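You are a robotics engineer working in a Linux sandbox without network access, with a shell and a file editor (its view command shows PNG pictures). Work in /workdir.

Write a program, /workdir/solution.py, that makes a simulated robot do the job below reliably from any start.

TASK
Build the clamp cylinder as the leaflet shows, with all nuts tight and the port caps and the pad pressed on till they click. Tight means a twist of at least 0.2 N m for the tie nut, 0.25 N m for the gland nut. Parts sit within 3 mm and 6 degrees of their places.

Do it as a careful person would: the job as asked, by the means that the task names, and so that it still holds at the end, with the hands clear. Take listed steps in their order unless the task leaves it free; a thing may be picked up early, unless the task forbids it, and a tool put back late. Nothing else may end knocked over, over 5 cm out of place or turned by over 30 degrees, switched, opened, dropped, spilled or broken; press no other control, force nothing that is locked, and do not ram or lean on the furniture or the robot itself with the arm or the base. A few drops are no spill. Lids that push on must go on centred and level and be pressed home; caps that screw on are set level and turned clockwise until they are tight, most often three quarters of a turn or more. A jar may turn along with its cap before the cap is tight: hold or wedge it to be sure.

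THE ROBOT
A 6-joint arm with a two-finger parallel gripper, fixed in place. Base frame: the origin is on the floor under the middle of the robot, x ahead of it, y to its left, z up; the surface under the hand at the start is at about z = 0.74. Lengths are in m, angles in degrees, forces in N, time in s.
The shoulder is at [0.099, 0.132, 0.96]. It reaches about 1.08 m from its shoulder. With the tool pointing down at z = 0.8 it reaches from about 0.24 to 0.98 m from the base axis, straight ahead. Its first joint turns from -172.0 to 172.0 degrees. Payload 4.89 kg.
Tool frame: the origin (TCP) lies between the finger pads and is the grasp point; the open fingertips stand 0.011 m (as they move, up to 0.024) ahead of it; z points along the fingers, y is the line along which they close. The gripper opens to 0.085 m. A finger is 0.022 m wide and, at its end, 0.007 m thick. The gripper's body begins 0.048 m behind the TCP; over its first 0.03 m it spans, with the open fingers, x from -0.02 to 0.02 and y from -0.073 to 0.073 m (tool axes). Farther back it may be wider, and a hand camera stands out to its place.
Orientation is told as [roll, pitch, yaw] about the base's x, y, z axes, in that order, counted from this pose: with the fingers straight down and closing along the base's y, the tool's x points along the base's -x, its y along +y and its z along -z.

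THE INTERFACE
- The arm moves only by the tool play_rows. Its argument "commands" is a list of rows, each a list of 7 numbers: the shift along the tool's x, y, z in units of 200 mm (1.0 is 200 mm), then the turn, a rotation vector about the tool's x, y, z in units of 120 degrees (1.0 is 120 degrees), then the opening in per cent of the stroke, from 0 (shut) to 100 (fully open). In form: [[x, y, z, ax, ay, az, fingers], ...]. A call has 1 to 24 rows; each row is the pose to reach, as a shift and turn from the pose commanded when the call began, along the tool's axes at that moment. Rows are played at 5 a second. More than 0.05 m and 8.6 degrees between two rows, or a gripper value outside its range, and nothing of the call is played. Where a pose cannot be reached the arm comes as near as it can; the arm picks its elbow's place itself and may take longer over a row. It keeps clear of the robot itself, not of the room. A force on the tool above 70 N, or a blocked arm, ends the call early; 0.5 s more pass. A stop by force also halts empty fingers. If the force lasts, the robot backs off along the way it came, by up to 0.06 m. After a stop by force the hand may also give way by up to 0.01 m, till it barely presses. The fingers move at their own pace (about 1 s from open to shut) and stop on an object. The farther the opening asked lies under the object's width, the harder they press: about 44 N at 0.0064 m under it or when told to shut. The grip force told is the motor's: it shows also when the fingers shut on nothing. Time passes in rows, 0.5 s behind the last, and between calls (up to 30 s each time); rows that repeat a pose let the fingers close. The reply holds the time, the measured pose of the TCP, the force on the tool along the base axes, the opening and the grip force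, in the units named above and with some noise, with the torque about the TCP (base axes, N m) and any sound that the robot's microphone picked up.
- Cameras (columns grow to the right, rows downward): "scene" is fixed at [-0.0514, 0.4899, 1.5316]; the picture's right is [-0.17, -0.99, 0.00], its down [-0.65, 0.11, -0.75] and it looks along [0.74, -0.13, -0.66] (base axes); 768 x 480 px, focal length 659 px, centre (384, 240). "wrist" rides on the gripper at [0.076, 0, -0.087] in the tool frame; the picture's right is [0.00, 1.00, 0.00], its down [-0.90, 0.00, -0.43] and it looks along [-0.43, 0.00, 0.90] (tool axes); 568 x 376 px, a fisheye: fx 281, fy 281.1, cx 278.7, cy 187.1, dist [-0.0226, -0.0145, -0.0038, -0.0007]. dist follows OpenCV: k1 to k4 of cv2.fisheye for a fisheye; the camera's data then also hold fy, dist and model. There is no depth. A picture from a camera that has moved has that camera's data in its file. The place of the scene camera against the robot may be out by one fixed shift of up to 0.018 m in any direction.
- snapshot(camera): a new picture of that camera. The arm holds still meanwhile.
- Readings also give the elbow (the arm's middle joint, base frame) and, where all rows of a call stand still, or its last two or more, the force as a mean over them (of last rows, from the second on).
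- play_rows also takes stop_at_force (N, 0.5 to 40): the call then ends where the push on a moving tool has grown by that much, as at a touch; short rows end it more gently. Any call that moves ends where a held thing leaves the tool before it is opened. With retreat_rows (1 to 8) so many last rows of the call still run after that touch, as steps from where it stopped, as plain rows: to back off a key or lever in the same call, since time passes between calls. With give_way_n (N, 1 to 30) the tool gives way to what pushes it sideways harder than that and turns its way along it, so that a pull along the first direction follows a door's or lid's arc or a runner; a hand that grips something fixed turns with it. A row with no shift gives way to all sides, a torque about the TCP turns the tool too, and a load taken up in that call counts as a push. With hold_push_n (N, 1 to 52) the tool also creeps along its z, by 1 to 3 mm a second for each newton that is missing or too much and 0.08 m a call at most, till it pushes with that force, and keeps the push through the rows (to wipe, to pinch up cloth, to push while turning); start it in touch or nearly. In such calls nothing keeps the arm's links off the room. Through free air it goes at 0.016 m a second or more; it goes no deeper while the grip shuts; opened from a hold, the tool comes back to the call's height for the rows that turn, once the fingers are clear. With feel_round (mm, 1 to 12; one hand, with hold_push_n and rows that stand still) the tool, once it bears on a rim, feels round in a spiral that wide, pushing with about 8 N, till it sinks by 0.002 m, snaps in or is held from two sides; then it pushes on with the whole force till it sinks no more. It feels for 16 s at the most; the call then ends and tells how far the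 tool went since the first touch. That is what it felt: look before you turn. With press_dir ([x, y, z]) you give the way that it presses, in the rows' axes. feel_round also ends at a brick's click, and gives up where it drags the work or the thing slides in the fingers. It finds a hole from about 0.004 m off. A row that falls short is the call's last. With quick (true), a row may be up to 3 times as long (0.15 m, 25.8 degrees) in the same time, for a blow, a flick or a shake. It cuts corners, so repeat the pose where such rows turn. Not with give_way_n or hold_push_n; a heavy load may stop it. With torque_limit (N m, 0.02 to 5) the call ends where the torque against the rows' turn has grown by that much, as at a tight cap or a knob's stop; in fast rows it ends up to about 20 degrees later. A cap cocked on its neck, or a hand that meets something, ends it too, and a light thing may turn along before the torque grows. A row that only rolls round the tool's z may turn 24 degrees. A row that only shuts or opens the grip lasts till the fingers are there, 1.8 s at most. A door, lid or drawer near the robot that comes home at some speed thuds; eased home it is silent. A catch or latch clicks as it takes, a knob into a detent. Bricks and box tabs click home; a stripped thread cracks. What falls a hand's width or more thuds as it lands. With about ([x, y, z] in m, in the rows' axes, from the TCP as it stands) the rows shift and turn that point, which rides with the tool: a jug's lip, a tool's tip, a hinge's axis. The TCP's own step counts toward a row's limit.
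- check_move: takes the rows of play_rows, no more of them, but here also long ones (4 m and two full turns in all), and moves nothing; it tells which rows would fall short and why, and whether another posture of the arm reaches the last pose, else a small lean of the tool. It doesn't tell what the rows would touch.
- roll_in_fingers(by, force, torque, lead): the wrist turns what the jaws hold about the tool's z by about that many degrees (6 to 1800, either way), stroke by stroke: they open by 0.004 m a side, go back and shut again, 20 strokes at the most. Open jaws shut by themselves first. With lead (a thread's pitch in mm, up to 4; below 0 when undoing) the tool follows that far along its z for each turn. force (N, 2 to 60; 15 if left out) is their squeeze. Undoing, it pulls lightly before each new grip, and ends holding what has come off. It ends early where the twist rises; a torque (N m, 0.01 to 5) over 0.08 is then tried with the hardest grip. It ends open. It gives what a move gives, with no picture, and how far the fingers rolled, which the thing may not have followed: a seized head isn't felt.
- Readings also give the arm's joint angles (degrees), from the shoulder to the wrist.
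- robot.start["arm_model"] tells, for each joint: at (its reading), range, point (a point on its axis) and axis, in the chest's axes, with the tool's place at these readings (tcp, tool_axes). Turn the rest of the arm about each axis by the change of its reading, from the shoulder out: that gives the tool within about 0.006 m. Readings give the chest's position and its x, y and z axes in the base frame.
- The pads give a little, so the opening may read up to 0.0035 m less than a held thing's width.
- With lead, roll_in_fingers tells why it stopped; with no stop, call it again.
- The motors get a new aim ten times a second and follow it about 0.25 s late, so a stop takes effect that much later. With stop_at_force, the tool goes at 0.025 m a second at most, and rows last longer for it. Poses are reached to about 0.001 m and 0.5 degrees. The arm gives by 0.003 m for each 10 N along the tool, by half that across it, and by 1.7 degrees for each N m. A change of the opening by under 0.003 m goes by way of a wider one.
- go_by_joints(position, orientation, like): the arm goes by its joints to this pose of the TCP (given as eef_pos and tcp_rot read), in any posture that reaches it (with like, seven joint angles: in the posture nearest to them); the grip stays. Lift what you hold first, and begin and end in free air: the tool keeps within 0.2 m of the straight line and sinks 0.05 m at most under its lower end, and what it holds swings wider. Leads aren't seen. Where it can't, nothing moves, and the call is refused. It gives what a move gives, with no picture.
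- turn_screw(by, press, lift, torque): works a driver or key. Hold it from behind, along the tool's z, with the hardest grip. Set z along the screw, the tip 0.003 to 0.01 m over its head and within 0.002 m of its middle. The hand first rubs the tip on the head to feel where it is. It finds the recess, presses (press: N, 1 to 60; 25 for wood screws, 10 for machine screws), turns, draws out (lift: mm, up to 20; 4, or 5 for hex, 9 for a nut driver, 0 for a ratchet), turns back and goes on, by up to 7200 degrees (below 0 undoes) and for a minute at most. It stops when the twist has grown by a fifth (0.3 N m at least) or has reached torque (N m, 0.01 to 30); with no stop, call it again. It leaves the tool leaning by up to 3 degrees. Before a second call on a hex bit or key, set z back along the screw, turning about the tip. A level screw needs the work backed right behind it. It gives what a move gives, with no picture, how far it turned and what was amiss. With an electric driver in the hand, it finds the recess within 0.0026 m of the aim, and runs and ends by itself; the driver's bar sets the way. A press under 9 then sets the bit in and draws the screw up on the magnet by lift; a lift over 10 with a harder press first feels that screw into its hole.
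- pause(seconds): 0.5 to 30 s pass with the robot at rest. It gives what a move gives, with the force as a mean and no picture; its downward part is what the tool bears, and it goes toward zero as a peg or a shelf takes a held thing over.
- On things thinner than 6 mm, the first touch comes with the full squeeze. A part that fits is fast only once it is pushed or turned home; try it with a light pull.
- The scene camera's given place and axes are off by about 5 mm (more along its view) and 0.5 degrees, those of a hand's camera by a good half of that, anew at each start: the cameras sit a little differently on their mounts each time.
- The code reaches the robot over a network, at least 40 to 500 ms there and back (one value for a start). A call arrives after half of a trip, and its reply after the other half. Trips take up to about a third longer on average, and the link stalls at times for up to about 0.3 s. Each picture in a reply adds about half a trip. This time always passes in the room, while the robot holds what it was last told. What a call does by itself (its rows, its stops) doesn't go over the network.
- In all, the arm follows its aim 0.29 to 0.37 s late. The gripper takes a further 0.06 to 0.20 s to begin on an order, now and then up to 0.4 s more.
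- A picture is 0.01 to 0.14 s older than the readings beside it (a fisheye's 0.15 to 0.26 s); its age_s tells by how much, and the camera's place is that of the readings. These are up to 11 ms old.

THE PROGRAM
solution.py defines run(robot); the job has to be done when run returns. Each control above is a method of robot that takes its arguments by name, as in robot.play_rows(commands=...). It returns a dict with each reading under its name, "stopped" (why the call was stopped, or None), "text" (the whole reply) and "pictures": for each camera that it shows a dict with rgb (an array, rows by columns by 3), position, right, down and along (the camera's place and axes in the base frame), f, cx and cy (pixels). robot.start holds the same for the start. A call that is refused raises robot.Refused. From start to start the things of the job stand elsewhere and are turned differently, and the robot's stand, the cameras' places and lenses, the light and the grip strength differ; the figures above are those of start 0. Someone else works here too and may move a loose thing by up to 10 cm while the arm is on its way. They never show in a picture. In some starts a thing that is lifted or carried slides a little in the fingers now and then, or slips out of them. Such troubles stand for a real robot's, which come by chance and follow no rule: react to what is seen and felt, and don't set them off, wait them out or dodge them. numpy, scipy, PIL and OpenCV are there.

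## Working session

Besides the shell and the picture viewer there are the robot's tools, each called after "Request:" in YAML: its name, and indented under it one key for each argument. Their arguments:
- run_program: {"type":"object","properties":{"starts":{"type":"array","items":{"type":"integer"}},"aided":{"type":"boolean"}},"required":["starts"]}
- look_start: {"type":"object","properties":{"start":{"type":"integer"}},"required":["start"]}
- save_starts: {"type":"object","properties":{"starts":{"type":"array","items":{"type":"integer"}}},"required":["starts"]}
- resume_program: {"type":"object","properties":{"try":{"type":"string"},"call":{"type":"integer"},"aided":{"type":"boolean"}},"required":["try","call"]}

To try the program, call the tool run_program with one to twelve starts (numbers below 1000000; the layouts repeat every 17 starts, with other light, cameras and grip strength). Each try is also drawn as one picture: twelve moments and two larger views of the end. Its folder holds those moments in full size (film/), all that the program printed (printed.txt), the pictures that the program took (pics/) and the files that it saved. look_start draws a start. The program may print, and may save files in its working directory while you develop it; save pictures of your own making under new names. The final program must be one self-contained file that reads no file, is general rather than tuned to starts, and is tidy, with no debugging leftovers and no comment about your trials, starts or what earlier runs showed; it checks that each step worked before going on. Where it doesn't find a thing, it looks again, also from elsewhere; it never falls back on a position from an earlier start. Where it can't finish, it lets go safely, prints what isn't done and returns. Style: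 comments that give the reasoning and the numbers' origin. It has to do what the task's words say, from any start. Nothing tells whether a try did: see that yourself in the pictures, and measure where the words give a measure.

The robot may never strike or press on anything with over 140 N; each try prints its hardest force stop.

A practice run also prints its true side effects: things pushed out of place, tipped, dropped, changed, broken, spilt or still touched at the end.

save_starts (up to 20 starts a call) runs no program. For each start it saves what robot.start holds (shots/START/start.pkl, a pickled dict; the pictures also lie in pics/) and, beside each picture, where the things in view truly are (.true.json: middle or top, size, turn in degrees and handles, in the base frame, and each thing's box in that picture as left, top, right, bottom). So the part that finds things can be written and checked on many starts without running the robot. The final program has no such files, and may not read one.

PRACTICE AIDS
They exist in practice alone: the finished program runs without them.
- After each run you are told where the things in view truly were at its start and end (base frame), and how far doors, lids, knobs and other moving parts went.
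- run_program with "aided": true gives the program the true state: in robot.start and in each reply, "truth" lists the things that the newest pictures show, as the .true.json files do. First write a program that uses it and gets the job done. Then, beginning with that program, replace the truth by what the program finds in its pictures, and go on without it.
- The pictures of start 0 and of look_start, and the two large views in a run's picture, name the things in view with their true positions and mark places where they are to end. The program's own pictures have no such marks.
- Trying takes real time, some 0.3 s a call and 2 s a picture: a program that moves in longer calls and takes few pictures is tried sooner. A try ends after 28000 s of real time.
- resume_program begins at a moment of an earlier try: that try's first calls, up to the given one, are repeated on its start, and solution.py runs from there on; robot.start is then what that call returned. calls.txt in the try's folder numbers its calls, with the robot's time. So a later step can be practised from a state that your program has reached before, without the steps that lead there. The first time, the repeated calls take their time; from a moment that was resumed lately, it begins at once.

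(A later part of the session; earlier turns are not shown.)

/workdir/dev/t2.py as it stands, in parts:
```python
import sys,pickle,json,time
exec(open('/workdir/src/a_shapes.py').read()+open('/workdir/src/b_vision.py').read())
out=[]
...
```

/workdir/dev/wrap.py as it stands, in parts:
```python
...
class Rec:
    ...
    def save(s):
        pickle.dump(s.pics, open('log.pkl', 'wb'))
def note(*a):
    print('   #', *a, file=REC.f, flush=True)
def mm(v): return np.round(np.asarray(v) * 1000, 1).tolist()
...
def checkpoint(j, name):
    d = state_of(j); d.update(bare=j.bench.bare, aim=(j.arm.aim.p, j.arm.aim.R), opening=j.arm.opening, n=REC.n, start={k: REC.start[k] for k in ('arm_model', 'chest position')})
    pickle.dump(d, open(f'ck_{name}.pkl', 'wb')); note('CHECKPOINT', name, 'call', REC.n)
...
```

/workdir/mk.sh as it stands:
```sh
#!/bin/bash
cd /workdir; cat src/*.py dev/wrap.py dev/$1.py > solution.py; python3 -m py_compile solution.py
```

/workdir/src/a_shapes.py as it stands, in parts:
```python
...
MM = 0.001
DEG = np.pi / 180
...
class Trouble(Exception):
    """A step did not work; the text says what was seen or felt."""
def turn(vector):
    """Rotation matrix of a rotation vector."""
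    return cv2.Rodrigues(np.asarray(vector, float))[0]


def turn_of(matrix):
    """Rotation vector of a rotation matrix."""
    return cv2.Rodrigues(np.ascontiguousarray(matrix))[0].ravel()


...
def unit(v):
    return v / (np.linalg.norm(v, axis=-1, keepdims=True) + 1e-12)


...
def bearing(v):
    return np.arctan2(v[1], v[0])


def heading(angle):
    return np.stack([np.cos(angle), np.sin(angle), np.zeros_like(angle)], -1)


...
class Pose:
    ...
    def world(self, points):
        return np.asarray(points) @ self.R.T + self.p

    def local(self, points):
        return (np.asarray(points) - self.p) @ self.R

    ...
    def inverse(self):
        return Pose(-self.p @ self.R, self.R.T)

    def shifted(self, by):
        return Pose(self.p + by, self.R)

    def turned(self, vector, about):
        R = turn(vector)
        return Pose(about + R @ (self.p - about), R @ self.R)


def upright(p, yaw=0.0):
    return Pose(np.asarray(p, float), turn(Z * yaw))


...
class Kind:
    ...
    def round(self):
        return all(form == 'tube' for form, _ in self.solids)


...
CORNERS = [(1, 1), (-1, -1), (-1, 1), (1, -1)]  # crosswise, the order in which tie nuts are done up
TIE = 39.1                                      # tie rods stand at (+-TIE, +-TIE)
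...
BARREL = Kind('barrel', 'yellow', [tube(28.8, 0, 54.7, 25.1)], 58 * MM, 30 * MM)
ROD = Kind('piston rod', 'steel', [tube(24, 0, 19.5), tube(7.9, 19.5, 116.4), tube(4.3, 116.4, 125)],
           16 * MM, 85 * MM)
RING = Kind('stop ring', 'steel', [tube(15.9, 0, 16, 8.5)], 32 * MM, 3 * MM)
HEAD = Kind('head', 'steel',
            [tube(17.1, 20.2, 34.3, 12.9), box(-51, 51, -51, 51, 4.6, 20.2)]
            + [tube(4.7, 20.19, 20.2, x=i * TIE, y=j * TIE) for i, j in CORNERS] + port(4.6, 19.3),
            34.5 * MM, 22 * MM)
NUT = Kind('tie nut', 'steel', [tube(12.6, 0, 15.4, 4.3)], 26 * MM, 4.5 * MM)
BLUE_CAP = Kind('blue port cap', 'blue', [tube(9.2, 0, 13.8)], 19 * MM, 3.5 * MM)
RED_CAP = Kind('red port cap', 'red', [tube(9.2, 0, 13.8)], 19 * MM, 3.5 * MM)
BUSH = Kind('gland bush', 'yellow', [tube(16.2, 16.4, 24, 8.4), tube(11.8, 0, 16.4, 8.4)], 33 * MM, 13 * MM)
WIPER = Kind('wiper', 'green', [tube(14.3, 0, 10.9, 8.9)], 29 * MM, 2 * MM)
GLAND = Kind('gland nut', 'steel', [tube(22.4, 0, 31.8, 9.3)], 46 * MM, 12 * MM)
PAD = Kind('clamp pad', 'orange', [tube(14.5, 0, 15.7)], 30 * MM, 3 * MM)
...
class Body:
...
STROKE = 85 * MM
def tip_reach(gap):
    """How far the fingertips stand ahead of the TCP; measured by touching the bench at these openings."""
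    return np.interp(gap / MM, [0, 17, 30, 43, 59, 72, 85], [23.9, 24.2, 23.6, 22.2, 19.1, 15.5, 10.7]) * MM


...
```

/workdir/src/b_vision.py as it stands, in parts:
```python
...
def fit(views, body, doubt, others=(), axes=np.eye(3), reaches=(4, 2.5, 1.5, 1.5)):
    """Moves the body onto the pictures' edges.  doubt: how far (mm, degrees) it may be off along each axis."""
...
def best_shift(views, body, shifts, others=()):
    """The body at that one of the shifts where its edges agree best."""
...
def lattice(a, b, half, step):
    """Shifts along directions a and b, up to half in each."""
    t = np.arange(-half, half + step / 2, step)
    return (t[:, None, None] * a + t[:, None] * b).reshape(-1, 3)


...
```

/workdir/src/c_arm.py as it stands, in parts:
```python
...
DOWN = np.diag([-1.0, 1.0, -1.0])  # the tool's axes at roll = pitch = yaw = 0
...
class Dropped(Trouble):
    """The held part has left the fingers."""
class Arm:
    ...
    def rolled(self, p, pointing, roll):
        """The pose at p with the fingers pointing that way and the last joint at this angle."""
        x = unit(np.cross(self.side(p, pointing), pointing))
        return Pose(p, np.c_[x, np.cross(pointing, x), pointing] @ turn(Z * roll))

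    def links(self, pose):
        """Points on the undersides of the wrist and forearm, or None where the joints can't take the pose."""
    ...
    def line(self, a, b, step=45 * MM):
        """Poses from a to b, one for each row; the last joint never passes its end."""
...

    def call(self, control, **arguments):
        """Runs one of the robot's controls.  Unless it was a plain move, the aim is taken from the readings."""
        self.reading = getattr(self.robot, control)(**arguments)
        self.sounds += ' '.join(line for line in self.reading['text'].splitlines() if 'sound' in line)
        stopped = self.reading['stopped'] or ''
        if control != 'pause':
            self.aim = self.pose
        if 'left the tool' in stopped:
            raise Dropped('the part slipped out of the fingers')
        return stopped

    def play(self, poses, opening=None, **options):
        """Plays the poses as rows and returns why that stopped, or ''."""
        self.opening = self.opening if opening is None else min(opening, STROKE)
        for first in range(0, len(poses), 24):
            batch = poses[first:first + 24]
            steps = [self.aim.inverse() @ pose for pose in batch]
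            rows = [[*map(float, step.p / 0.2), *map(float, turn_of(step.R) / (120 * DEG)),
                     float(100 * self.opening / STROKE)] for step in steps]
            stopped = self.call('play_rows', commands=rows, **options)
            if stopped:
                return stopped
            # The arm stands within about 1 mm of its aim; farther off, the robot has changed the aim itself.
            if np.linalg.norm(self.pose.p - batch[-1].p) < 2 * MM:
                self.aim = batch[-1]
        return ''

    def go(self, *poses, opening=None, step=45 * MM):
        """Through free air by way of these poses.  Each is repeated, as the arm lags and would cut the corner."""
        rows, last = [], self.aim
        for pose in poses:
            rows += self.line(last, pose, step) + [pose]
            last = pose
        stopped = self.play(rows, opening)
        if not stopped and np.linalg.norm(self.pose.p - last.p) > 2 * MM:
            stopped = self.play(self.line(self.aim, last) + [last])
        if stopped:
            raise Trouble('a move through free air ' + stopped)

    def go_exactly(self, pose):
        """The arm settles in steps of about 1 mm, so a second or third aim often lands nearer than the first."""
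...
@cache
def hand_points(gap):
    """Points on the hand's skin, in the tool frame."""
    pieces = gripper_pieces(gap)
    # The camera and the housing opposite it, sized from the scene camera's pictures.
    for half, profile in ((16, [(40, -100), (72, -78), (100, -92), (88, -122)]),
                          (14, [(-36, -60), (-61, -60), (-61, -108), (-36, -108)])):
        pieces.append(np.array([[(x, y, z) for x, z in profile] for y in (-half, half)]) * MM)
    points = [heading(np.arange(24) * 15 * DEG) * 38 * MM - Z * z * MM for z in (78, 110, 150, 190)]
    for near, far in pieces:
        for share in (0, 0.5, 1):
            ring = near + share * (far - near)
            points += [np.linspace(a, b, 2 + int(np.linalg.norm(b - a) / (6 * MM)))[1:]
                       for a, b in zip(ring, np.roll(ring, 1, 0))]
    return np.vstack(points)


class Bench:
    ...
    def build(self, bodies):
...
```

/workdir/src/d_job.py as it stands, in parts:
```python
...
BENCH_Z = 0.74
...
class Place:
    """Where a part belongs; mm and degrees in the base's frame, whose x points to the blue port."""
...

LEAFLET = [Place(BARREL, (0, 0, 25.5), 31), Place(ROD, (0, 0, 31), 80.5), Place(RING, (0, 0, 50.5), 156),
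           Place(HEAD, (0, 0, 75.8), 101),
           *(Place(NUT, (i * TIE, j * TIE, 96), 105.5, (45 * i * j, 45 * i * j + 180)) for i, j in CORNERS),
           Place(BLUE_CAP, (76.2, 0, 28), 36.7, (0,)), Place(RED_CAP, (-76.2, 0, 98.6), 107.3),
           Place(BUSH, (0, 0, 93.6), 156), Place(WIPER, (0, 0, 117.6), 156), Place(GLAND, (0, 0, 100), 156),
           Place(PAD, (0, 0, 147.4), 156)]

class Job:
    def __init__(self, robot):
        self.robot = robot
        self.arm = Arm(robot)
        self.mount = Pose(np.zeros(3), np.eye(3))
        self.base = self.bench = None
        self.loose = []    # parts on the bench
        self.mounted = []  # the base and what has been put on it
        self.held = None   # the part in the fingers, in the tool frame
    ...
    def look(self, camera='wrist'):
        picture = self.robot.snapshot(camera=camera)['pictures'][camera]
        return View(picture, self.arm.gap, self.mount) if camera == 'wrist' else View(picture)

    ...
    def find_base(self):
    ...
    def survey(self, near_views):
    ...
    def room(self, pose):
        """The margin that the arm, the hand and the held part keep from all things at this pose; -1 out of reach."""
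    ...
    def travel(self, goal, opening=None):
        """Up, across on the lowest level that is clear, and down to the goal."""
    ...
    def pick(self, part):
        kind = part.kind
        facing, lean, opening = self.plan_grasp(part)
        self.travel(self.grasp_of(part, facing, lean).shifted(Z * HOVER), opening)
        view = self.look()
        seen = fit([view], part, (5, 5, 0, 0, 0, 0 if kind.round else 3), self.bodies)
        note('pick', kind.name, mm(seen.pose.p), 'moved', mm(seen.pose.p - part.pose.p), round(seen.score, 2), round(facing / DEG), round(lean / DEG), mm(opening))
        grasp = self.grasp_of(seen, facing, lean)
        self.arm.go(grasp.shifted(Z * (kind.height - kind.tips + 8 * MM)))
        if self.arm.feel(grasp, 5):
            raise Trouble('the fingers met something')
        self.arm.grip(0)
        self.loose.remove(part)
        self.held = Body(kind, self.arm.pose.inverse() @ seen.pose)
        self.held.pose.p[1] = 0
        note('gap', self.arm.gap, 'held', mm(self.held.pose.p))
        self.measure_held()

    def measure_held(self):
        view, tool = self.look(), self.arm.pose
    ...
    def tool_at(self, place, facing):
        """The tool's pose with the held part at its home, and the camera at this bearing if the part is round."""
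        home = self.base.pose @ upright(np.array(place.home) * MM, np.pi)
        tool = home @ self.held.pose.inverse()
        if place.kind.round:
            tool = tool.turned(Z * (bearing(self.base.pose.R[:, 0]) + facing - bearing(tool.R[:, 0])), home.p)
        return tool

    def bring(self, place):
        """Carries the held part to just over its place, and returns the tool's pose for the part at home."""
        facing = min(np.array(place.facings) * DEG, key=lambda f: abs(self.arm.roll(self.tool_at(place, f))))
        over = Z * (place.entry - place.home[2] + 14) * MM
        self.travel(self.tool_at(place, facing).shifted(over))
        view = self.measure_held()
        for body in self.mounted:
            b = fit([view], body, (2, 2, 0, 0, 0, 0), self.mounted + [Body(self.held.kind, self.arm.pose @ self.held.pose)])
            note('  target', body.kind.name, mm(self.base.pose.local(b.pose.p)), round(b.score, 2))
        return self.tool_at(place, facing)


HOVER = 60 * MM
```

```bash
cd /workdir; python3 - <<'E'
s=open('src/c_arm.py').read()
a=s.index("    def call(self"); b=s.index("@cache\ndef hand_points")
s=s[:a]+'''    def call(self, control, **arguments):
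        """Runs one of the robot's controls, and returns why it stopped, or ''."""
        self.reading = getattr(self.robot, control)(**arguments)
        self.sounds += ' '.join(line for line in self.reading['text'].splitlines() if 'sound' in line)
        stopped = self.reading['stopped'] or ''
        if control != 'pause':
            self.aim = self.pose
        if 'left the tool' in stopped:
            raise Dropped('the part slipped out of the fingers')
        return stopped

    def play(self, poses, opening=None, **options):
        """Plays the poses as rows and returns why that stopped, or ''.  Keeps track of the robot's aim."""
        self.opening = self.opening if opening is None else min(opening, STROKE)
        for first in range(0, len(poses), 24):
            start, batch = self.aim, poses[first:first + 24]
            steps = [start.inverse() @ pose for pose in batch]
            rows = [[*map(float, step.p / 0.2), *map(float, turn_of(step.R) / (120 * DEG)),
                     float(100 * self.opening / STROKE)] for step in steps]
            stopped = self.call('play_rows', commands=rows, **options)
            if "on the row's line" in stopped and 'stop_at_force' in options:
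                way = unit(batch[-1].p - start.p)
                self.aim = Pose(start.p + way * ((self.pose.p - start.p) @ way), start.R)
            if stopped or 'out of reach' in self.reading['text']:
                return stopped or 'fell short'
            if not {'hold_push_n', 'give_way_n'} & set(options):
                self.aim = batch[-1]
        return ''

    def go(self, *poses, opening=None, step=45 * MM):
        """Through free air by way of these poses.  Each is repeated, as the arm lags and would cut the corner."""
        rows, last = [], self.aim
        for pose in poses:
            rows += self.line(last, pose, step) + [pose]
            last = pose
        stopped = self.play(rows, opening)
        if stopped:
            raise Trouble('a move through free air ' + stopped)
        # In free air the tool stands within about 0.5 mm and 0.4 degrees of its aim.  Whatever more is seen has
        # crept into the bookkeeping (a load, a stop), so the aim is drawn towards the readings.
        miss, tilt = self.pose.p - last.p, turn_of(self.pose.R @ last.R.T)
        self.aim = Pose(last.p + miss * np.where(np.abs(miss) > 0.8 * MM, 0.9, 0.3),
                        turn(tilt * np.where(np.abs(tilt) > 0.5 * DEG, 0.9, 0.3)) @ last.R)

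    def go_exactly(self, pose):
        """The arm settles in steps of about 1 mm, so a second or third aim often lands nearer than the first."""
        for _ in range(4):
            self.go(pose)
            if np.abs(pose.p - self.pose.p)[:2].max() < 0.6 * MM:
                break

    def feel(self, shift, force, step=2 * MM, **options):
        """Moves by the shift until something pushes back with this force; returns whether it did."""
        end = self.aim.shifted(shift)
        n = int(np.ceil(np.linalg.norm(shift) / step))
        poses = [self.aim.shifted(shift * (i + 1) / n) for i in range(n)]
        return bool(self.play(poses + [end], stop_at_force=force, **options))

    def roll_by(self, angle, step=8 * DEG, **options):
        """Turns about the tool's own axis, clockwise as seen from above."""
        n = int(np.ceil(abs(angle) / step))
        poses = [Pose(self.aim.p, self.aim.R @ turn(Z * angle * (i + 1) / n)) for i in range(n)]
        return self.play(poses + poses[-1:], **options)

    def grip(self, opening):
        self.play([self.aim] * 2, opening)


'''+s[b:]
open('src/c_arm.py','w').write(s)

s=open('src/d_job.py').read()
a=s.index("LEAFLET = ["); b=s.index("class Job:")
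s=s[:a]+'''LEAFLET = [Place(BARREL, (0, 0, 26), 31.5), Place(ROD, (0, 0, 31.8), 81), Place(RING, (0, 0, 51.2), 157),
           Place(HEAD, (0, 0, 76.8), 101),
           *(Place(NUT, (i * TIE, j * TIE, 97), 105.5, (45 * i * j, 45 * i * j + 180)) for i, j in CORNERS),
           Place(BLUE_CAP, (76.2, 0, 28), 36.7, (0,)), Place(RED_CAP, (-76.2, 0, 99.6), 108.3),
           Place(BUSH, (0, 0, 94.6), 157), Place(WIPER, (0, 0, 118.6), 157), Place(GLAND, (0, 0, 101), 157),
           Place(PAD, (0, 0, 148.2), 157)]


'''+s[b:]
s=s.replace('''        if self.arm.feel(grasp, 5):''','''        if self.arm.feel(grasp.p - self.arm.aim.p, 5, 4 * MM):''')
s=s.replace('''        self.measure_held()

    def measure_held''','''        return lean

    def set_down_nearer(self):
        """Puts the held part on a free spot where the fingers can take it from straight above."""
        kind, now = self.held.kind, self.arm.aim @ self.held.pose
        self.bench.build(self.bodies)
        spots = now.p + lattice(X, Y, 0.3, 15 * MM)
        ring = np.vstack([heading(np.arange(16) * 22.5 * DEG) * r * (kind.width / 2 + 22 * MM) for r in (0.3, 0.65, 1)])
        for spot in sorted(spots, key=lambda spot: np.linalg.norm(spot - now.p)):
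            if self.arm.links(self.arm.rolled(spot + Z * 0.16, -Z, 0)) and self.bench.room(spot + ring) >= 12 * MM:
                goal = self.arm.aim.shifted(spot - now.p)
                if self.room(goal) >= 5 * MM:
                    break
        else:
            raise Trouble(f'there is no free spot for the {kind.name}')
        self.travel(goal.shifted(Z * 8 * MM))
        self.arm.feel(-Z * 10 * MM, 4, 1.5 * MM)
        part = Body(kind, self.arm.pose @ self.held.pose)
        part = Body(kind, upright([*part.pose.p[:2], self.base.pose.p[2]], bearing(part.pose.R[:, 0])))
        self.arm.grip(kind.width + 10 * MM)
        self.held = None
        self.loose.append(part)
        self.arm.go(self.arm.aim.shifted(Z * HOVER))
        return part

    def measure_held''')
s=s.replace("if self.arm.links(self.arm.rolled(spot + Z * 0.16, -Z, 0)) and","if self.arm.links(self.arm.rolled(spot + Z * 0.16, -Z, 0)) is not None and")
a=s.index("        for body in self.mounted:\n            b = fit([view]"); b=s.index("        return self.tool_at(place, facing)\n\n\nHOVER")
s=s[:a]+'''        b = fit([view], self.base, (2, 2, 0, 0, 0, 0), self.mounted + [Body(self.held.kind, self.arm.pose @ self.held.pose)])
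        note('  base', mm(self.base.pose.local(b.pose.p)), round(b.score, 2))
'''+s[b:]
open('src/d_job.py','w').write(s)
s=open('src/a_shapes.py').read()
s=s.replace("33 * MM, 13 * MM)","33 * MM, 17 * MM)")
open('src/a_shapes.py','w').write(s)
E
cat > dev/x4.py <<'E'
def foot(j): return j.base.pose.local((j.arm.pose @ j.held.pose).p)[2]/MM
def home(j,place,z=None): return Body(place.kind, j.base.pose @ upright(np.r_[place.home[:2],z or place.home[2]] * MM, np.pi))
def fetch(j,place):
    part = min((b for b in j.loose if b.kind is place.kind), key=lambda b: np.linalg.norm(b.pose.p-j.arm.shoulder))
    if j.pick(part):
        j.pick(j.set_down_nearer())
    return j.bring(place)
def height(j,place,z):
    v=j.look()
    b=best_shift([v],home(j,place,z),np.arange(-6,6,0.3)[:,None]*MM*Z,j.mounted); b=fit([v],b,(.3,.3,3,0,0,0),j.mounted); z=j.base.pose.local(b.pose.p)[2]
    h=fit([v],j.mounted[4],(1,1,2,2,2,1),j.mounted+[b],j.base.pose.R)
    note('height',mm(z),round(b.score,2),'head',mm(j.base.pose.local(h.pose.p)),np.round(turn_of(j.mounted[4].pose.R.T@h.pose.R)/DEG,2))
    return z/MM
def leave(j,place,z=None):
    j.mounted.append(home(j,place,z))
    j.arm.grip(place.kind.width + 10 * MM); j.held = None
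    j.arm.go(j.arm.aim.shifted(Z * (0.04 if place.kind is BLUE_CAP else BENCH_Z + 0.195 - j.arm.aim.p[2])))
    v = j.look()
    b = fit([v], j.mounted[-1], (2, 2, 2, 0, 0, 0 if place.kind.round else 2), j.mounted)
    note('placed', place.kind.name, mm(j.base.pose.local(b.pose.p)), round(b.score, 2))
def lower(j,place,goal,stop=None,slack=2):
    j.arm.go_exactly(goal.shifted(Z * (place.entry - place.home[2] + 4) * MM))
    end=stop or place.home[2]-2
    j.arm.feel(Z*(end-foot(j))*MM, 6)
    if foot(j) > (stop or place.home[2]) + slack:
        note('STUCK at',foot(j))
        j.arm.play([j.arm.aim] * 2, hold_push_n=12, feel_round=3)
        j.arm.feel(Z*(end-foot(j))*MM, 6)
def start_thread(j,place,goal,turn_back):
    j.arm.go_exactly(goal.turned(Z*turn_back*DEG,(goal@j.held.pose).p).shifted(Z * (place.entry - place.home[2] + 3) * MM))
    j.arm.feel(Z*(place.home[2]-4-foot(j))*MM,5,1*MM if place.kind is NUT else 2*MM)
    j.arm.feel(-Z*1*MM,10,1*MM)
    j.arm.roll_by(120*DEG,torque_limit=0.15)
    note('pull',j.arm.feel(Z*4*MM,4,0.7*MM))
    z=foot(j); j.arm.grip(place.kind.width+8*MM); j.held=None
    return z
def at_nut(j,place,facing,z):
    R=turn(Z*(bearing(j.base.pose.R[:,0])+facing+np.pi-60*DEG))@DOWN
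    return Pose(j.base.pose.world(np.r_[place.home[:2],z]*MM)+Z*(place.kind.tips+tip_reach(place.kind.width)),R)
def run(robot):
    r=Rec(robot); j=Job(r); r.job=j
    def ck(n): j.arm.call('pause',seconds=0.5); checkpoint(j,n); r.save()
    try:
        v=j.find_base(); j.survey(v); print(len(j.loose),'parts',round(min(b.score for b in j.loose),2)); ck('survey')
        for place in LEAFLET[:4]:
            lower(j,place,fetch(j,place),88 if place.kind is RING else None); leave(j,place)
        ck('head'); facings=[]
        for place in LEAFLET[4:8]:
            goal=fetch(j,place); facing=bearing(j.base.pose.R.T@goal.R[:,0]); facings.append(facing)
            z=start_thread(j,place,goal,60); z=height(j,place,z)
            for aim in (99,97.5):
                j.arm.go_exactly(at_nut(j,place,facing,z))
                j.arm.call('roll_in_fingers',by=float(max(6,(z-aim)/1.25*360)),lead=1.25,torque=0.1)
                z=height(j,place,aim)
            j.mounted.append(home(j,place)); j.arm.opening=j.arm.gap; j.arm.go(j.arm.aim.shifted(Z*0.03))
        ck('nuts')
        for torque in (0.12,0.35,0.35):
            for place,facing in zip(LEAFLET[4:8],facings):
                j.travel(at_nut(j,place,facing,97+20),36*MM); j.arm.go_exactly(at_nut(j,place,facing,97))
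                j.arm.call('roll_in_fingers',by=720,lead=1.25,torque=torque)
                if torque>0.2:
                    j.arm.grip(0); j.arm.roll_by(20*DEG,1*DEG,torque_limit=0.3); j.arm.call('pause',seconds=0.5); j.arm.grip(36*MM)
                height(j,place,97); j.arm.opening=j.arm.gap; j.arm.go(j.arm.aim.shifted(Z*0.03))
        ck('tight')
        def press(place):
            lower(j,place,fetch(j,place),slack=20)
            for f in (10,20,30):
                j.arm.feel(Z*-4*MM,f,0.5*MM)
                if 'click' in j.arm.reading['text']: break
            leave(j,place)
        press(LEAFLET[8]); press(LEAFLET[9]); ck('caps')
        for place in LEAFLET[10:12]:
            lower(j,place,fetch(j,place)); leave(j,place)
        ck('wiper')
        place=LEAFLET[12]; goal=fetch(j,place); z=start_thread(j,place,goal,60); z=height(j,place,z)
        for k in range(6):
            s=j.arm.call('roll_in_fingers',by=720,lead=1.5,torque=0.4); z=height(j,place,z)
            if s: break
        j.arm.grip(0); j.arm.roll_by(20*DEG,1*DEG,torque_limit=0.35); j.arm.call('pause',seconds=0.5)
        leave(j,place,z); ck('gland')
        press(LEAFLET[13]); ck('pad')
    except Trouble as e:
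        print('TROUBLE',e); j.look(); j.look('scene')
    finally: r.save()
E
./mk.sh x4
```

```text
(no output)
```

Request:
run_program:
  starts: [0,1,2,5]

```text
start 0: the program ran to its end; ended at 1455 s after 371 calls; force stops 0; side effects: none; picture: runs/011_start0/film.png
truly, at the start (base frame, m): cylinder barrel middle [0.538, 0.715, 0.767], turned -56.0 degrees; piston rod middle [0.618, 0.312, 0.802], turned 96.0 degrees; stop ring middle [0.48, 0.367, 0.748], turned 134.0 degrees; cylinder head middle [0.678, 0.541, 0.757], turned -50.0 degrees; gland bush middle [0.758, 0.02, 0.752], turned -40.0 degrees; wiper middle [0.699, 0.222, 0.745], turned 161.0 degrees; tie nut middle [0.526, 0.487, 0.748], turned -128.0 degrees; tie nut middle [0.63, 0.458, 0.748], turned -46.0 degrees; tie nut middle [0.945, 0.074, 0.748], turned 120.0 degrees; tie nut middle [0.52, 0.408, 0.748], turned 148.0 degrees; port cap middle [0.479, 0.537, 0.747], turned 31.0 degrees; port cap middle [0.814, 0.447, 0.747], turned 78.0 degrees; gland nut middle [0.945, -0.022, 0.756], turned 70.0 degrees; clamp pad middle [0.887, 0.365, 0.748], turned -18.0 degrees
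truly, at the end (base frame, m): cylinder barrel middle [0.743, 0.346, 0.793], turned -130.0 degrees; piston rod middle [0.743, 0.346, 0.835], turned 122.0 degrees; cylinder head middle [0.755, 0.335, 0.834], turned -46.0 degrees; tie nut middle [0.798, 0.347, 0.844], turned -125.0 degrees; tie nut middle [0.742, 0.291, 0.844], turned 47.0 degrees; tie nut middle [0.742, 0.402, 0.844], turned -131.0 degrees; tie nut middle [0.687, 0.347, 0.844], turned 127.0 degrees; port cap middle [0.689, 0.4, 0.776], turned -63.0 degrees; port cap middle [0.796, 0.293, 0.847], turned -130.0 degrees; gland nut middle [0.743, 0.347, 0.859], turned 162.0 degrees; clamp pad middle [0.743, 0.346, 0.896], turned -30.0 degrees; scrap tray middle [0.905, 0.226, 0.754], turned -45.0 degrees; leaflet middle [0.908, 0.554, 0.873], turned -45.0 degrees
14 parts 0.44

start 1: the program crashed; ended at 875 s after 170 calls; force stops 0; side effects: cy rod is still touched; picture: runs/011_start1/film.png
truly, at the start (base frame, m): cylinder barrel middle [0.851, -0.284, 0.767], turned -126.0 degrees; piston rod middle [0.507, -0.327, 0.802], turned 164.0 degrees; stop ring middle [0.686, -0.497, 0.748], turned -68.0 degrees; cylinder head middle [0.661, -0.178, 0.757], turned -136.0 degrees; gland bush middle [0.429, -0.749, 0.752], turned -116.0 degrees; wiper middle [0.587, -0.572, 0.745], turned 163.0 degrees; tie nut middle [0.795, -0.335, 0.748], turned -31.0 degrees; tie nut middle [0.614, -0.277, 0.748], turned -28.0 degrees; tie nut middle [0.563, -0.629, 0.748], turned -46.0 degrees; tie nut middle [0.386, -0.826, 0.748], turned -4.0 degrees; port cap middle [0.743, -0.306, 0.747], turned -26.0 degrees; port cap middle [0.434, -0.38, 0.747], turned 115.0 degrees; gland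 nut middle [0.334, -0.359, 0.756], turned -113.0 degrees; clamp pad middle [0.362, -0.477, 0.748], turned 137.0 degrees; scrap tray middle [0.438, -0.622, 0.754], turned -135.0 degrees
truly, at the end (base frame, m): cylinder barrel middle [0.558, -0.459, 0.793], turned -144.0 degrees; piston rod middle [0.558, -0.459, 0.835], turned 150.0 degrees; cylinder head middle [0.546, -0.472, 0.834], turned -135.0 degrees; gland bush middle [0.429, -0.749, 0.752], turned -116.0 degrees; wiper middle [0.587, -0.572, 0.745], turned 163.0 degrees; tie nut middle [0.503, -0.46, 0.845], turned -47.0 degrees; tie nut middle [0.559, -0.404, 0.845], turned 52.0 degrees; tie nut middle [0.559, -0.515, 0.845], turned 143.0 degrees; tie nut middle [0.614, -0.46, 0.845], turned -110.0 degrees; port cap middle [0.743, -0.306, 0.747], turned -26.0 degrees; port cap middle [0.434, -0.38, 0.747], turned 115.0 degrees; gland nut middle [0.334, -0.359, 0.756], turned -113.0 degrees; clamp pad middle [0.362, -0.477, 0.748], turned 137.0 degrees; scrap tray middle [0.438, -0.622, 0.754], turned -135.0 degrees; leaflet middle [0.766, -0.625, 0.873], turned -135.0 degrees
14 parts 0.43
Traceback (most recent call last):
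  File "solution.py", line 1121, in run
    height(j,place,97); j.arm.opening=j.arm.gap; j.arm.go(j.arm.aim.shifted(Z*0.03))
                                                 ~~~~~~~~^^^^^^^^^^^^^^^^^^^^^^^^^^^
  File "solution.py", line 681, in go
    stopped = self.play(rows, opening)
  File "solution.py", line 665, in play
    stopped = self.call('play_rows', commands=rows, **options)
  File "solution.py", line 648, in call
    self.reading = getattr(self.robot, control)(**arguments)
                   ~~~~~~~~~~~~~~~~~~~~~~~~~~~~^^^^^^^^^^^^^
  File "solution.py", line 1022, in f
    r = getattr(s.r, name)(**kw); s.n += 1
Refused: 100.47058823529412 is not a number from 0 to 100

start 2: the program ran to its end; ended at 1441 s after 400 calls; force stops 0; side effects: none; picture: runs/011_start2/film.png
truly, at the start (base frame, m): cylinder barrel middle [0.189, 0.563, 0.767], turned -66.0 degrees; piston rod middle [0.111, 0.829, 0.802], turned 172.0 degrees; stop ring middle [-0.03, 0.907, 0.748], turned 74.0 degrees; cylinder head middle [-0.026, 0.684, 0.757], turned 133.0 degrees; gland bush middle [0.481, 0.511, 0.752], turned -165.0 degrees; wiper middle [0.101, 0.764, 0.745], turned -137.0 degrees; tie nut middle [0.218, 0.824, 0.748], turned -48.0 degrees; tie nut middle [0.524, 0.637, 0.748], turned -155.0 degrees; tie nut middle [0.245, 0.486, 0.748], turned 83.0 degrees; tie nut middle [0.41, 0.412, 0.748], turned 174.0 degrees; port cap middle [0.165, 0.855, 0.747], turned -172.0 degrees; port cap middle [0.368, 0.536, 0.747], turned -41.0 degrees; gland nut middle [0.325, 0.617, 0.756], turned 1.0 degrees; clamp pad middle [0.466, 0.664, 0.748], turned 147.0 degrees
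truly, at the end (base frame, m): cylinder barrel middle [0.28, 0.72, 0.793], turned -37.0 degrees; piston rod middle [0.28, 0.72, 0.835], turned -172.0 degrees; cylinder head middle [0.298, 0.72, 0.834], turned 0.0 degrees; tie nut middle [0.241, 0.759, 0.844], turned 55.0 degrees; tie nut middle [0.319, 0.681, 0.844], turned -41.0 degrees; tie nut middle [0.241, 0.681, 0.844], turned 86.0 degrees; tie nut middle [0.319, 0.759, 0.844], turned -136.0 degrees; port cap middle [0.204, 0.72, 0.776], turned -82.0 degrees; port cap middle [0.357, 0.72, 0.847], turned 4.0 degrees; gland nut middle [0.281, 0.72, 0.859], turned 70.0 degrees; clamp pad middle [0.28, 0.72, 0.896], turned 176.0 degrees; scrap tray middle [0.48, 0.75, 0.754], turned 0.0 degrees; leaflet middle [0.25, 0.984, 0.873], turned 0.0 degrees
14 parts 0.45

start 5: the program ran to its end; ended at 1473 s after 378 calls; force stops 0; side effects: none; picture: runs/011_start5/film.png
truly, at the start (base frame, m): cylinder barrel middle [0.366, 0.435, 0.767], turned -31.0 degrees; piston rod middle [0.199, 0.696, 0.802], turned 120.0 degrees; stop ring middle [0.039, 0.763, 0.748], turned 36.0 degrees; cylinder head middle [0.216, 0.491, 0.757], turned -94.0 degrees; gland bush middle [0.723, 0.782, 0.752], turned -29.0 degrees; wiper middle [0.448, 0.792, 0.745], turned -100.0 degrees; tie nut middle [0.386, 0.531, 0.748], turned -89.0 degrees; tie nut middle [0.496, 0.639, 0.748], turned -108.0 degrees; tie nut middle [0.317, 0.517, 0.748], turned -123.0 degrees; tie nut middle [0.662, 0.525, 0.748], turned -161.0 degrees; port cap middle [0.282, 0.783, 0.747], turned 41.0 degrees; port cap middle [0.464, 0.521, 0.747], turned 145.0 degrees; gland nut middle [0.555, 0.57, 0.756], turned 42.0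 degrees; clamp pad middle [0.684, 0.607, 0.748], turned -72.0 degrees
truly, at the end (base frame, m): cylinder barrel middle [0.38, 0.67, 0.793], turned 12.0 degrees; piston rod middle [0.38, 0.67, 0.835], turned 135.0 degrees; cylinder head middle [0.398, 0.67, 0.834], turned 0.0 degrees; tie nut middle [0.419, 0.709, 0.844], turned -49.0 degrees; tie nut middle [0.419, 0.631, 0.844], turned 48.0 degrees; tie nut middle [0.341, 0.631, 0.844], turned -104.0 degrees; tie nut middle [0.341, 0.709, 0.844], turned -76.0 degrees; port cap middle [0.304, 0.67, 0.776], turned 106.0 degrees; port cap middle [0.457, 0.669, 0.847], turned -160.0 degrees; gland nut middle [0.381, 0.67, 0.859], turned 133.0 degrees; clamp pad middle [0.74, 0.627, 0.748], turned -70.0 degrees; scrap tray middle [0.58, 0.7, 0.754], turned 0.0 degrees; leaflet middle [0.35, 0.934, 0.873], turned 0.0 degrees
14 parts 0.39
```

```bash
cd /workdir; short(){ sed -E 's/stopped in row ([0-9]+): /r\1 /; s/the twist at the wrist rose to the torque asked for/TWIST/; s/fingers rolled/rolled/; s/ \| strokes//' | cut -c1-${1:-230}; }; awk '/CHECKPOINT nuts/{f=1} f' runs/011_start0/trace.txt | grep -v "snap\|in hand\|  base" | grep "roll\|torque_li\|#\|sound\|stop_at\|paus" | short
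```

```text
   # CHECKPOINT nuts call 162
165 t852/1087 roll 0 by=720 lead=1.25 torque=0.12 tcp [39.2, 40.1, 124.4] [0.3, 0.5, 29.7] F [-0.1, 0.0, -0.2] T [0.0, -0.01, 0.01] g 36.2 0 rolled: 502.0: 5 | stopped: TWIST
   # height 97.2 0.6 head [0.2, -0.6, 77.0] [ 0.06  0.25 -0.09]
170 t885/1128 roll 0 by=720 lead=1.25 torque=0.12 tcp [-38.8, -39.4, 125.7] [0.2, -0.4, 47.4] F [-0.1, -0.0, 0.0] T [0.0, 0.0, -0.01] g 38.1 0 rolled: 61.0: 3 | stopped: TWIST
   # height 97.3 0.63 head [0.5, -0.5, 76.9] [ 0.02  0.05 -0.56]
178 t922/1178 roll 0 by=720 lead=1.25 torque=0.12 tcp [-38.8, 39.4, 124.6] [0.2, 0.0, -66.2] F [-0.2, -0.1, 0.1] T [0.01, -0.01, -0.02] g 36.2 0 rolled: 293.0: 4 | stopped: TWIST
   # height 96.8 0.75 head [0.0, -0.8, 76.9] [-0.06  0.17 -0.73]
184 t944/1203 roll 0 by=720 lead=1.25 torque=0.12 tcp [39.0, -39.5, 125.5] [0.0, 0.1, 15.1] F [-0.0, -0.5, 0.0] T [-0.03, 0.01, -0.01] g 37.9 0 rolled: 8.0: 2 | stopped: TWIST
   # height 96.8 0.68 head [0.3, -0.3, 77.0] [ 0.07 -0.26 -0.65]
189 t963/1228 roll 0 by=720 lead=1.25 torque=0.35 tcp [39.8, 39.4, 125.1] [0.1, -0.2, -74.4] F [0.3, 0.2, -0.2] T [0.05, 0.02, 0.03] g 38.0 0 rolled: 8.0: 2 | stopped: TWIST
191 t966/1234 play 21 torque_li=0.3 tcp [39.8, 39.3, 125.2] [0.1, -0.2, -76.3] F [-0.0, 0.4, -0.3] T [-0.04, -0.03, -0.26] g 24.2 44 r4 the torque grew by the amount asked; the commanded pose is now the measured one
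192 t968/1236 paus 0 seconds=0.5 tcp [39.8, 39.3, 125.2] [0.0, -0.2, -76.0] F [-0.1, -0.2, 0.4] T [-0.21, 0.12, -0.12] g 24.2 43 
   # height 97.5 0.64 head [-0.6, -0.4, 77.2] [-0.05 -0.24 -0.64]
198 t990/1264 roll 0 by=720 lead=1.25 torque=0.35 tcp [-39.1, -38.8, 125.2] [-0.2, 0.0, -41.0] F [-0.1, 0.1, -0.0] T [0.01, -0.02, 0.0] g 39.2 0 rolled: 30.0: 2 | stopped: TWIST
200 t993/1270 play 21 torque_li=0.3 tcp [-39.0, -38.9, 125.3] [-0.1, 0.0, -43.1] F [0.0, -0.4, 0.5] T [-0.09, 0.06, -0.14] g 23.9 44 r4 the torque grew by the amount asked; the commanded pose is now the measured one
201 t994/1272 paus 0 seconds=0.5 tcp [-39.0, -38.9, 125.3] [-0.1, 0.0, -42.8] F [0.4, 0.4, 0.2] T [0.14, -0.03, -0.08] g 23.9 43 
   # height 96.7 0.67 head [0.1, -0.6, 76.8] [ 0.37  0.05 -0.59]
208 t1019/1300 roll 0 by=720 lead=1.25 torque=0.35 tcp [-38.9, 39.7, 125.9] [0.1, -0.2, 31.2] F [-0.0, -0.1, 0.0] T [-0.02, -0.02, 0.04] g 39.1 0 rolled: 48.0: 2 | stopped: TWIST
210 t1022/1306 play 21 torque_li=0.3 tcp [-38.9, 39.7, 125.9] [0.1, -0.2, 29.4] F [-0.2, 0.5, -0.1] T [-0.04, -0.14, -0.16] g 24.1 44 r4 the torque grew by the amount asked; the commanded pose is now the measured one
211 t1023/1308 paus 0 seconds=0.5 tcp [-38.9, 39.7, 125.9] [0.1, -0.2, 29.6] F [-0.1, -0.1, 0.3] T [0.13, 0.14, -0.04] g 24.1 44 
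   # height 97.5 0.64 head [0.2, -0.8, 77.0] [-0.31  0.14 -0.71]
218 t1047/1350 roll 0 by=720 lead=1.25 torque=0.35 tcp [39.5, -39.3, 125.3] [-0.2, -0.1, 37.6] F [-0.1, 0.1, 0.0] T [0.01, 0.0, 0.0] g 39.1 0 rolled: 38.0: 2 | stopped: TWIST
220 t1050/1357 play 21 torque_li=0.3 tcp [39.5, -39.3, 125.4] [-0.1, -0.1, 35.9] F [-0.1, 0.8, -0.1] T [0.01, 0.22, -0.14] g 24.1 44 r4 the torque grew by the amount asked; the commanded pose is now the measured one
221 t1051/1360 paus 0 seconds=0.5 tcp [39.5, -39.3, 125.4] [-0.1, -0.1, 36.2] F [-0.2, -0.1, 0.5] T [0.11, 0.2, 0.02] g 24.1 44 
   # height 96.5 0.69 head [0.1, -0.2, 76.8] [-0.09  0.06 -0.65]
228 t1074/1400 roll 0 by=720 lead=1.25 torque=0.35 tcp [39.8, 39.1, 125.9] [0.1, 0.0, -76.7] F [0.3, 0.1, 0.2] T [-0.02, 0.02, 0.0] g 38.0 0 rolled: 8.0: 2 | stopped: TWIST
230 t1076/1407 play 21 torque_li=0.3 tcp [39.8, 39.0, 126.1] [0.1, 0.0, -77.1] F [0.1, -0.6, 0.0] T [-0.04, 0.01, -0.12] g 23.7 44 r3 the torque grew by the amount asked; the commanded pose is now the measured one
231 t1078/1410 paus 0 seconds=0.5 tcp [39.8, 39.0, 126.1] [0.1, 0.0, -76.8] F [0.1, -0.5, 0.5] T [-0.2, 0.04, -0.03] g 23.7 44 
   # height 97.1 0.6 head [-0.3, -0.4, 77.0] [-0.03 -0.25 -0.7 ]
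237 t1100/1452 roll 0 by=720 lead=1.25 torque=0.35 tcp [-38.9, -38.6, 125.2] [-0.1, 0.0, -55.1] F [-0.1, 0.1, 0.1] T [0.03, 0.0, 0.05] g 39.1 0 rolled: 41.0: 2 | stopped: TWIST
239 t1104/1459 play 21 torque_li=0.3 tcp [-38.8, -38.7, 125.2] [-0.1, 0.0, -57.6] F [0.2, 0.9, 0.1] T [-0.24, 0.06, -0.01] g 24.0 44 r4 the torque grew by the amount asked; the commanded pose is now the measured one
240 t1104/1462 paus 0 seconds=0.5 tcp [-38.8, -38.7, 125.2] [-0.1, 0.0, -57.5] F [0.1, 0.0, 0.5] T [-0.28, 0.09, 0.0] g 24.0 44 
   # height 96.4 0.7 head [0.3, -0.2, 75.8] [-0.89  0.34 -0.49]
247 t1127/1494 roll 0 by=720 lead=1.25 torque=0.35 tcp [-39.0, 39.2, 125.4] [0.1, -0.1, 24.7] F [0.0, 0.0, 0.1] T [0.01, 0.01, -0.05] g 36.0 0 rolled: 0.0: 2 | stopped: TWIST
249 t1130/1502 play 21 torque_li=0.3 tcp [-39.0, 39.2, 125.4] [0.1, -0.1, 23.2] F [0.4, 0.1, -0.3] T [0.04, -0.01, -0.21] g 23.8 44 r4 the torque grew by the amount asked; the commanded pose is now the measured one
250 t1131/1506 paus 0 seconds=0.5 tcp [-39.0, 39.2, 125.4] [0.1, -0.1, 23.6] F [0.1, -0.0, 0.4] T [0.1, 0.01, -0.17] g 23.8 44 
   # height 97.2 0.62 head [0.1, -0.6, 76.9] [-0.41 -0.22 -0.78]
256 t1151/1532 roll 0 by=720 lead=1.25 torque=0.35 tcp [39.3, -38.9, 125.7] [-0.1, -0.1, 27.4] F [-0.1, 0.1, 0.0] T [0.02, -0.01, 0.0] g 37.3 0 rolled: 0.0: 2 | stopped: TWIST
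258 t1153/1537 play 21 torque_li=0.3 tcp [39.3, -38.9, 125.7] [0.0, -0.1, 25.8] F [0.6, 0.7, 0.8] T [-0.0, 0.01, -0.22] g 24.0 44 r4 the torque grew by the amount asked; the commanded pose is now the measured one
259 t1154/1540 paus 0 seconds=0.5 tcp [39.3, -38.9, 125.7] [-0.1, -0.1, 26.2] F [0.0, 0.1, 0.0] T [0.09, 0.28, 0.0] g 24.0 44 
   # height 97.0 0.66 head [0.2, -0.3, 77.1] [-0.05 -0.07 -0.79]
263 t1158/1545 paus 0 seconds=0.5 tcp [39.1, -38.9, 155.9] [0.0, -0.1, 26.3] F [-0.2, 0.1, 0.3] T [-0.0, 0.01, 0.01] g 35.8 0 
   # CHECKPOINT tight call 263
   # pick blue port cap [479.8, 537.1, 740.0] moved [-0.6, -1.0, 0.0] 0.58 225 0 35.0
267 t1165/1553 play 6 stop_at_f=5 tcp [320.0, 53.0, 27.7] [0.1, 0.0, 45.2] F [-0.6, 0.1, -0.2] T [-0.01, -0.01, 0.01] g 35.2 0 
   # gap 0.0183 held [-0.3, 0.0, 27.7]
273 t1176/1569 play 9 stop_at_f=6 foot [75.9, 0.6, 30.3] [0.2, 0.3, -45.3] F [-0.8, -1.0, 1.4] T [0.03, 0.01, -0.02] g 18.3 44 r9 FORCE
274 t1179/1573 play 9 stop_at_f=10 foot [75.7, 0.5, 30.1] [0.2, 0.3, -45.3] F [-0.4, 1.4, 8.6] T [0.05, -0.01, 0.01] g 18.3 43 
276 t1184/1580 play 9 stop_at_f=30 foot [75.7, 0.8, 28.9] [0.3, 0.2, -45.3] F [1.2, 5.7, 22.4] T [0.16, -0.07, 0.03] g 17.9 44 
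   # placed blue port cap [77.1, 0.0, 29.2] 0.44
   # pick red port cap [814.5, 447.1, 740.0] moved [-0.9, 0.5, 0.0] 0.62 75 0 35.0
283 t1195/1593 play 6 stop_at_f=5 tcp [21.8, -121.9, 28.0] [-0.3, 0.0, -104.9] F [-0.4, -0.2, -0.3] T [0.0, 0.0, -0.02] g 34.8 0 
   # gap 0.019 held [-0.9, 0.0, 28.0]
291 t1210/1616 play 9 stop_at_f=6 foot [-75.9, 0.1, 101.2] [-0.3, -0.1, 44.6] F [-0.2, -0.8, 0.4] T [0.02, -0.02, 0.0] g 19.0 44 r9 FORCE
292 t1212/1621 play 9 stop_at_f=10 foot [-76.2, -0.2, 101.0] [-0.4, -0.2, 44.6] F [0.5, 1.4, 7.1] T [0.02, 0.01, -0.01] g 19.0 44 
294 t1217/1630 play 9 stop_at_f=30 foot [-75.9, -0.3, 99.7] [-0.4, -0.3, 44.6] F [2.8, 3.0, 22.3] T [0.09, -0.08, -0.01] g 19.0 44 
   # placed red port cap [-76.0, 0.5, 100.0] 0.53
298 t1222/1638 paus 0 seconds=0.5 tcp [-76.2, 2.9, 194.6] [-0.4, -0.3, 44.6] F [0.1, -0.2, 0.1] T [-0.03, -0.01, 0.02] g 28.5 0 
   # CHECKPOINT caps call 298
   # pick gland bush [758.7, 20.6, 740.0] moved [0.2, -0.1, 0.0] 0.56 165 0 49.0
302 t1229/1646 play 5 stop_at_f=5 tcp [-243.6, 218.1, 40.0] [0.2, 0.1, -15.1] F [-0.4, 0.6, 1.1] T [0.05, 0.02, -0.01] g 49.5 0 
   # gap 0.0327 held [1.0, 0.0, 40.1]
308 t1243/1663 play 24 stop_at_f=6 foot [-0.7, -0.3, 112.9] [0.3, 0.1, 44.8] F [0.6, 0.2, -1.1] T [-0.01, -0.03, -0.01] g 32.7 44 
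309 t1246/1667 play 12 stop_at_f=6 foot [-0.5, -0.6, 94.8] [0.3, 0.0, 44.8] F [2.0, -1.4, 4.1] T [0.04, -0.01, 0.02] g 32.7 44 
   # placed gland bush [-0.5, -0.1, 95.4] 0.61
   # pick wiper [699.7, 222.6, 740.0] moved [0.3, -0.5, 0.0] 0.63 195 0 45.0
316 t1255/1681 play 6 stop_at_f=5 tcp [-57.2, 118.3, 25.7] [-0.2, -0.2, 15.1] F [-0.1, 0.5, -0.4] T [-0.04, -0.01, -0.01] g 45.3 0 
   # gap 0.029 held [-0.3, 0.0, 25.9]
322 t1268/1702 play 24 stop_at_f=6 foot [-0.9, -0.6, 119.0] [-0.1, -0.2, 44.5] F [0.2, -0.9, 0.6] T [0.03, 0.0, -0.01] g 29.0 44 r24 FORCE
   # placed wiper [-0.9, 0.0, 118.9] 0.5
326 t1272/1708 paus 0 seconds=0.5 tcp [-1.7, 0.4, 194.9] [-0.1, -0.2, 44.5] F [-0.3, 0.1, -0.1] T [0.01, -0.01, -0.01] g 38.7 0 
   # CHECKPOINT wiper call 326
   # pick gland nut [945.7, -22.0, 740.0] moved [1.1, 0.5, 0.0] 0.6 165 0 62.0
330 t1280/1716 play 8 stop_at_f=5 tcp [-403.5, 116.7, 33.4] [0.1, 0.1, -15.0] F [-0.4, -0.0, -0.1] T [-0.01, -0.01, -0.02] g 61.6 0 
   # gap 0.0457 held [-1.4, 0.0, 33.6]
335 t1294/1737 play 24 stop_at_f=5 foot [0.1, -0.2, 112.4] [0.1, 0.1, 104.5] F [0.5, -0.4, 0.0] T [0.01, 0.0, 0.0] g 45.7 42 
336 t1295/1741 play 9 stop_at_f=5 foot [0.4, -0.6, 109.1] [0.0, 0.1, 104.5] F [0.5, -0.1, -0.4] T [-0.05, -0.02, 0.01] g 45.7 42 r4 FORCE
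337 t1296/1744 play 2 stop_at_f=10 foot [0.4, -0.6, 109.1] [0.0, 0.1, 104.5] F [1.3, -2.7, 2.6] T [-0.02, -0.01, 0.01] g 45.7 42 
338 t1300/1756 play 16 torque_li=0.15 foot [-0.2, 0.0, 108.7] [0.1, 0.4, -15.4] F [3.9, -2.7, 0.3] T [-0.23, -0.12, 0.04] g 45.7 42 
339 t1302/1761 play 7 stop_at_f=4 foot [-0.1, 0.1, 108.7] [0.2, 0.5, -15.6] F [3.3, -1.1, 0.6] T [-0.05, 0.01, 0.03] g 45.7 43 r6 FORCE
   # pull True
   # height 109.4 0.54 head [0.1, -0.1, 77.6] [-0.32  0.06 -0.77]
342 t1360/1855 roll 0 by=720 lead=1.5 torque=0.4 tcp [0.4, -0.1, 140.1] [-0.8, 0.5, -15.2] F [-0.1, -0.1, -0.0] T [-0.03, -0.01, -0.02] g 67.8 0 rolled: 720.0: 6
   # height 106.2 0.54 head [0.2, -0.5, 77.6] [-0.36  0.17 -0.82]
344 t1415/1968 roll 0 by=720 lead=1.5 torque=0.4 tcp [-0.1, -0.3, 139.1] [-0.8, 0.5, -32.0] F [-0.1, 0.3, 0.0] T [0.0, -0.01, 0.0] g 67.8 0 rolled: 603.0: 6 | stopped: TWIST
   # height 103.6 0.64 head [-0.2, -0.3, 76.9] [ 0.09 -0.35 -0.63]
347 t1418/1978 play 21 torque_li=0.35 tcp [0.0, -0.3, 139.2] [-0.8, 0.4, -32.1] F [1.0, 1.3, 2.1] T [0.11, -0.03, -0.19] g 45.5 43 r3 the torque grew by the amount asked; the commanded pose is now the measured one
348 t1419/1981 paus 0 seconds=0.5 tcp [0.0, -0.3, 139.2] [-0.7, 0.4, -31.8] F [0.1, 0.6, 0.4] T [0.34, -0.01, -0.12] g 45.2 42 
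   # placed gland nut [0.6, -0.5, 104.1] 0.68
352 t1423/1988 paus 0 seconds=0.5 tcp [0.4, 0.1, 195.4] [-0.7, 0.4, -31.7] F [0.1, 0.2, 0.1] T [0.01, 0.0, -0.01] g 56.6 0 
   # CHECKPOINT gland call 352
   # pick clamp pad [887.5, 365.4, 740.0] moved [-0.4, 0.3, 0.0] 0.61 240 0 46.0
356 t1431/1997 play 7 stop_at_f=5 tcp [-88.4, -115.4, 26.6] [0.1, 0.0, 60.4] F [0.7, 0.3, 0.5] T [-0.01, 0.01, -0.01] g 46.6 0 
   # gap 0.029 held [-0.2, 0.0, 26.6]
365 t1445/2020 play 9 stop_at_f=10 foot [-0.4, -0.5, 147.9] [0.1, 0.1, 44.5] F [0.3, 1.3, 8.4] T [0.06, -0.01, -0.02] g 29.0 44 
366 t1448/2025 play 9 stop_at_f=20 foot [-0.6, -0.7, 147.9] [0.0, 0.0, 44.5] F [1.1, 2.7, 13.1] T [0.03, -0.07, -0.05] g 29.0 44 
367 t1450/2032 play 9 stop_at_f=30 foot [-0.7, -1.2, 146.9] [-0.1, -0.2, 44.4] F [2.0, 4.3, 20.3] T [0.06, 0.01, -0.05] g 28.7 44 
   # placed clamp pad [-0.5, 0.3, 148.6] 0.59
371 t1455/2040 paus 0 seconds=0.5 tcp [0.0, 0.0, 195.5] [0.2, 0.0, 44.4] F [-0.1, -0.2, -0.1] T [-0.01, 0.01, -0.02] g 39.4 0 
   # CHECKPOINT pad call 371
```

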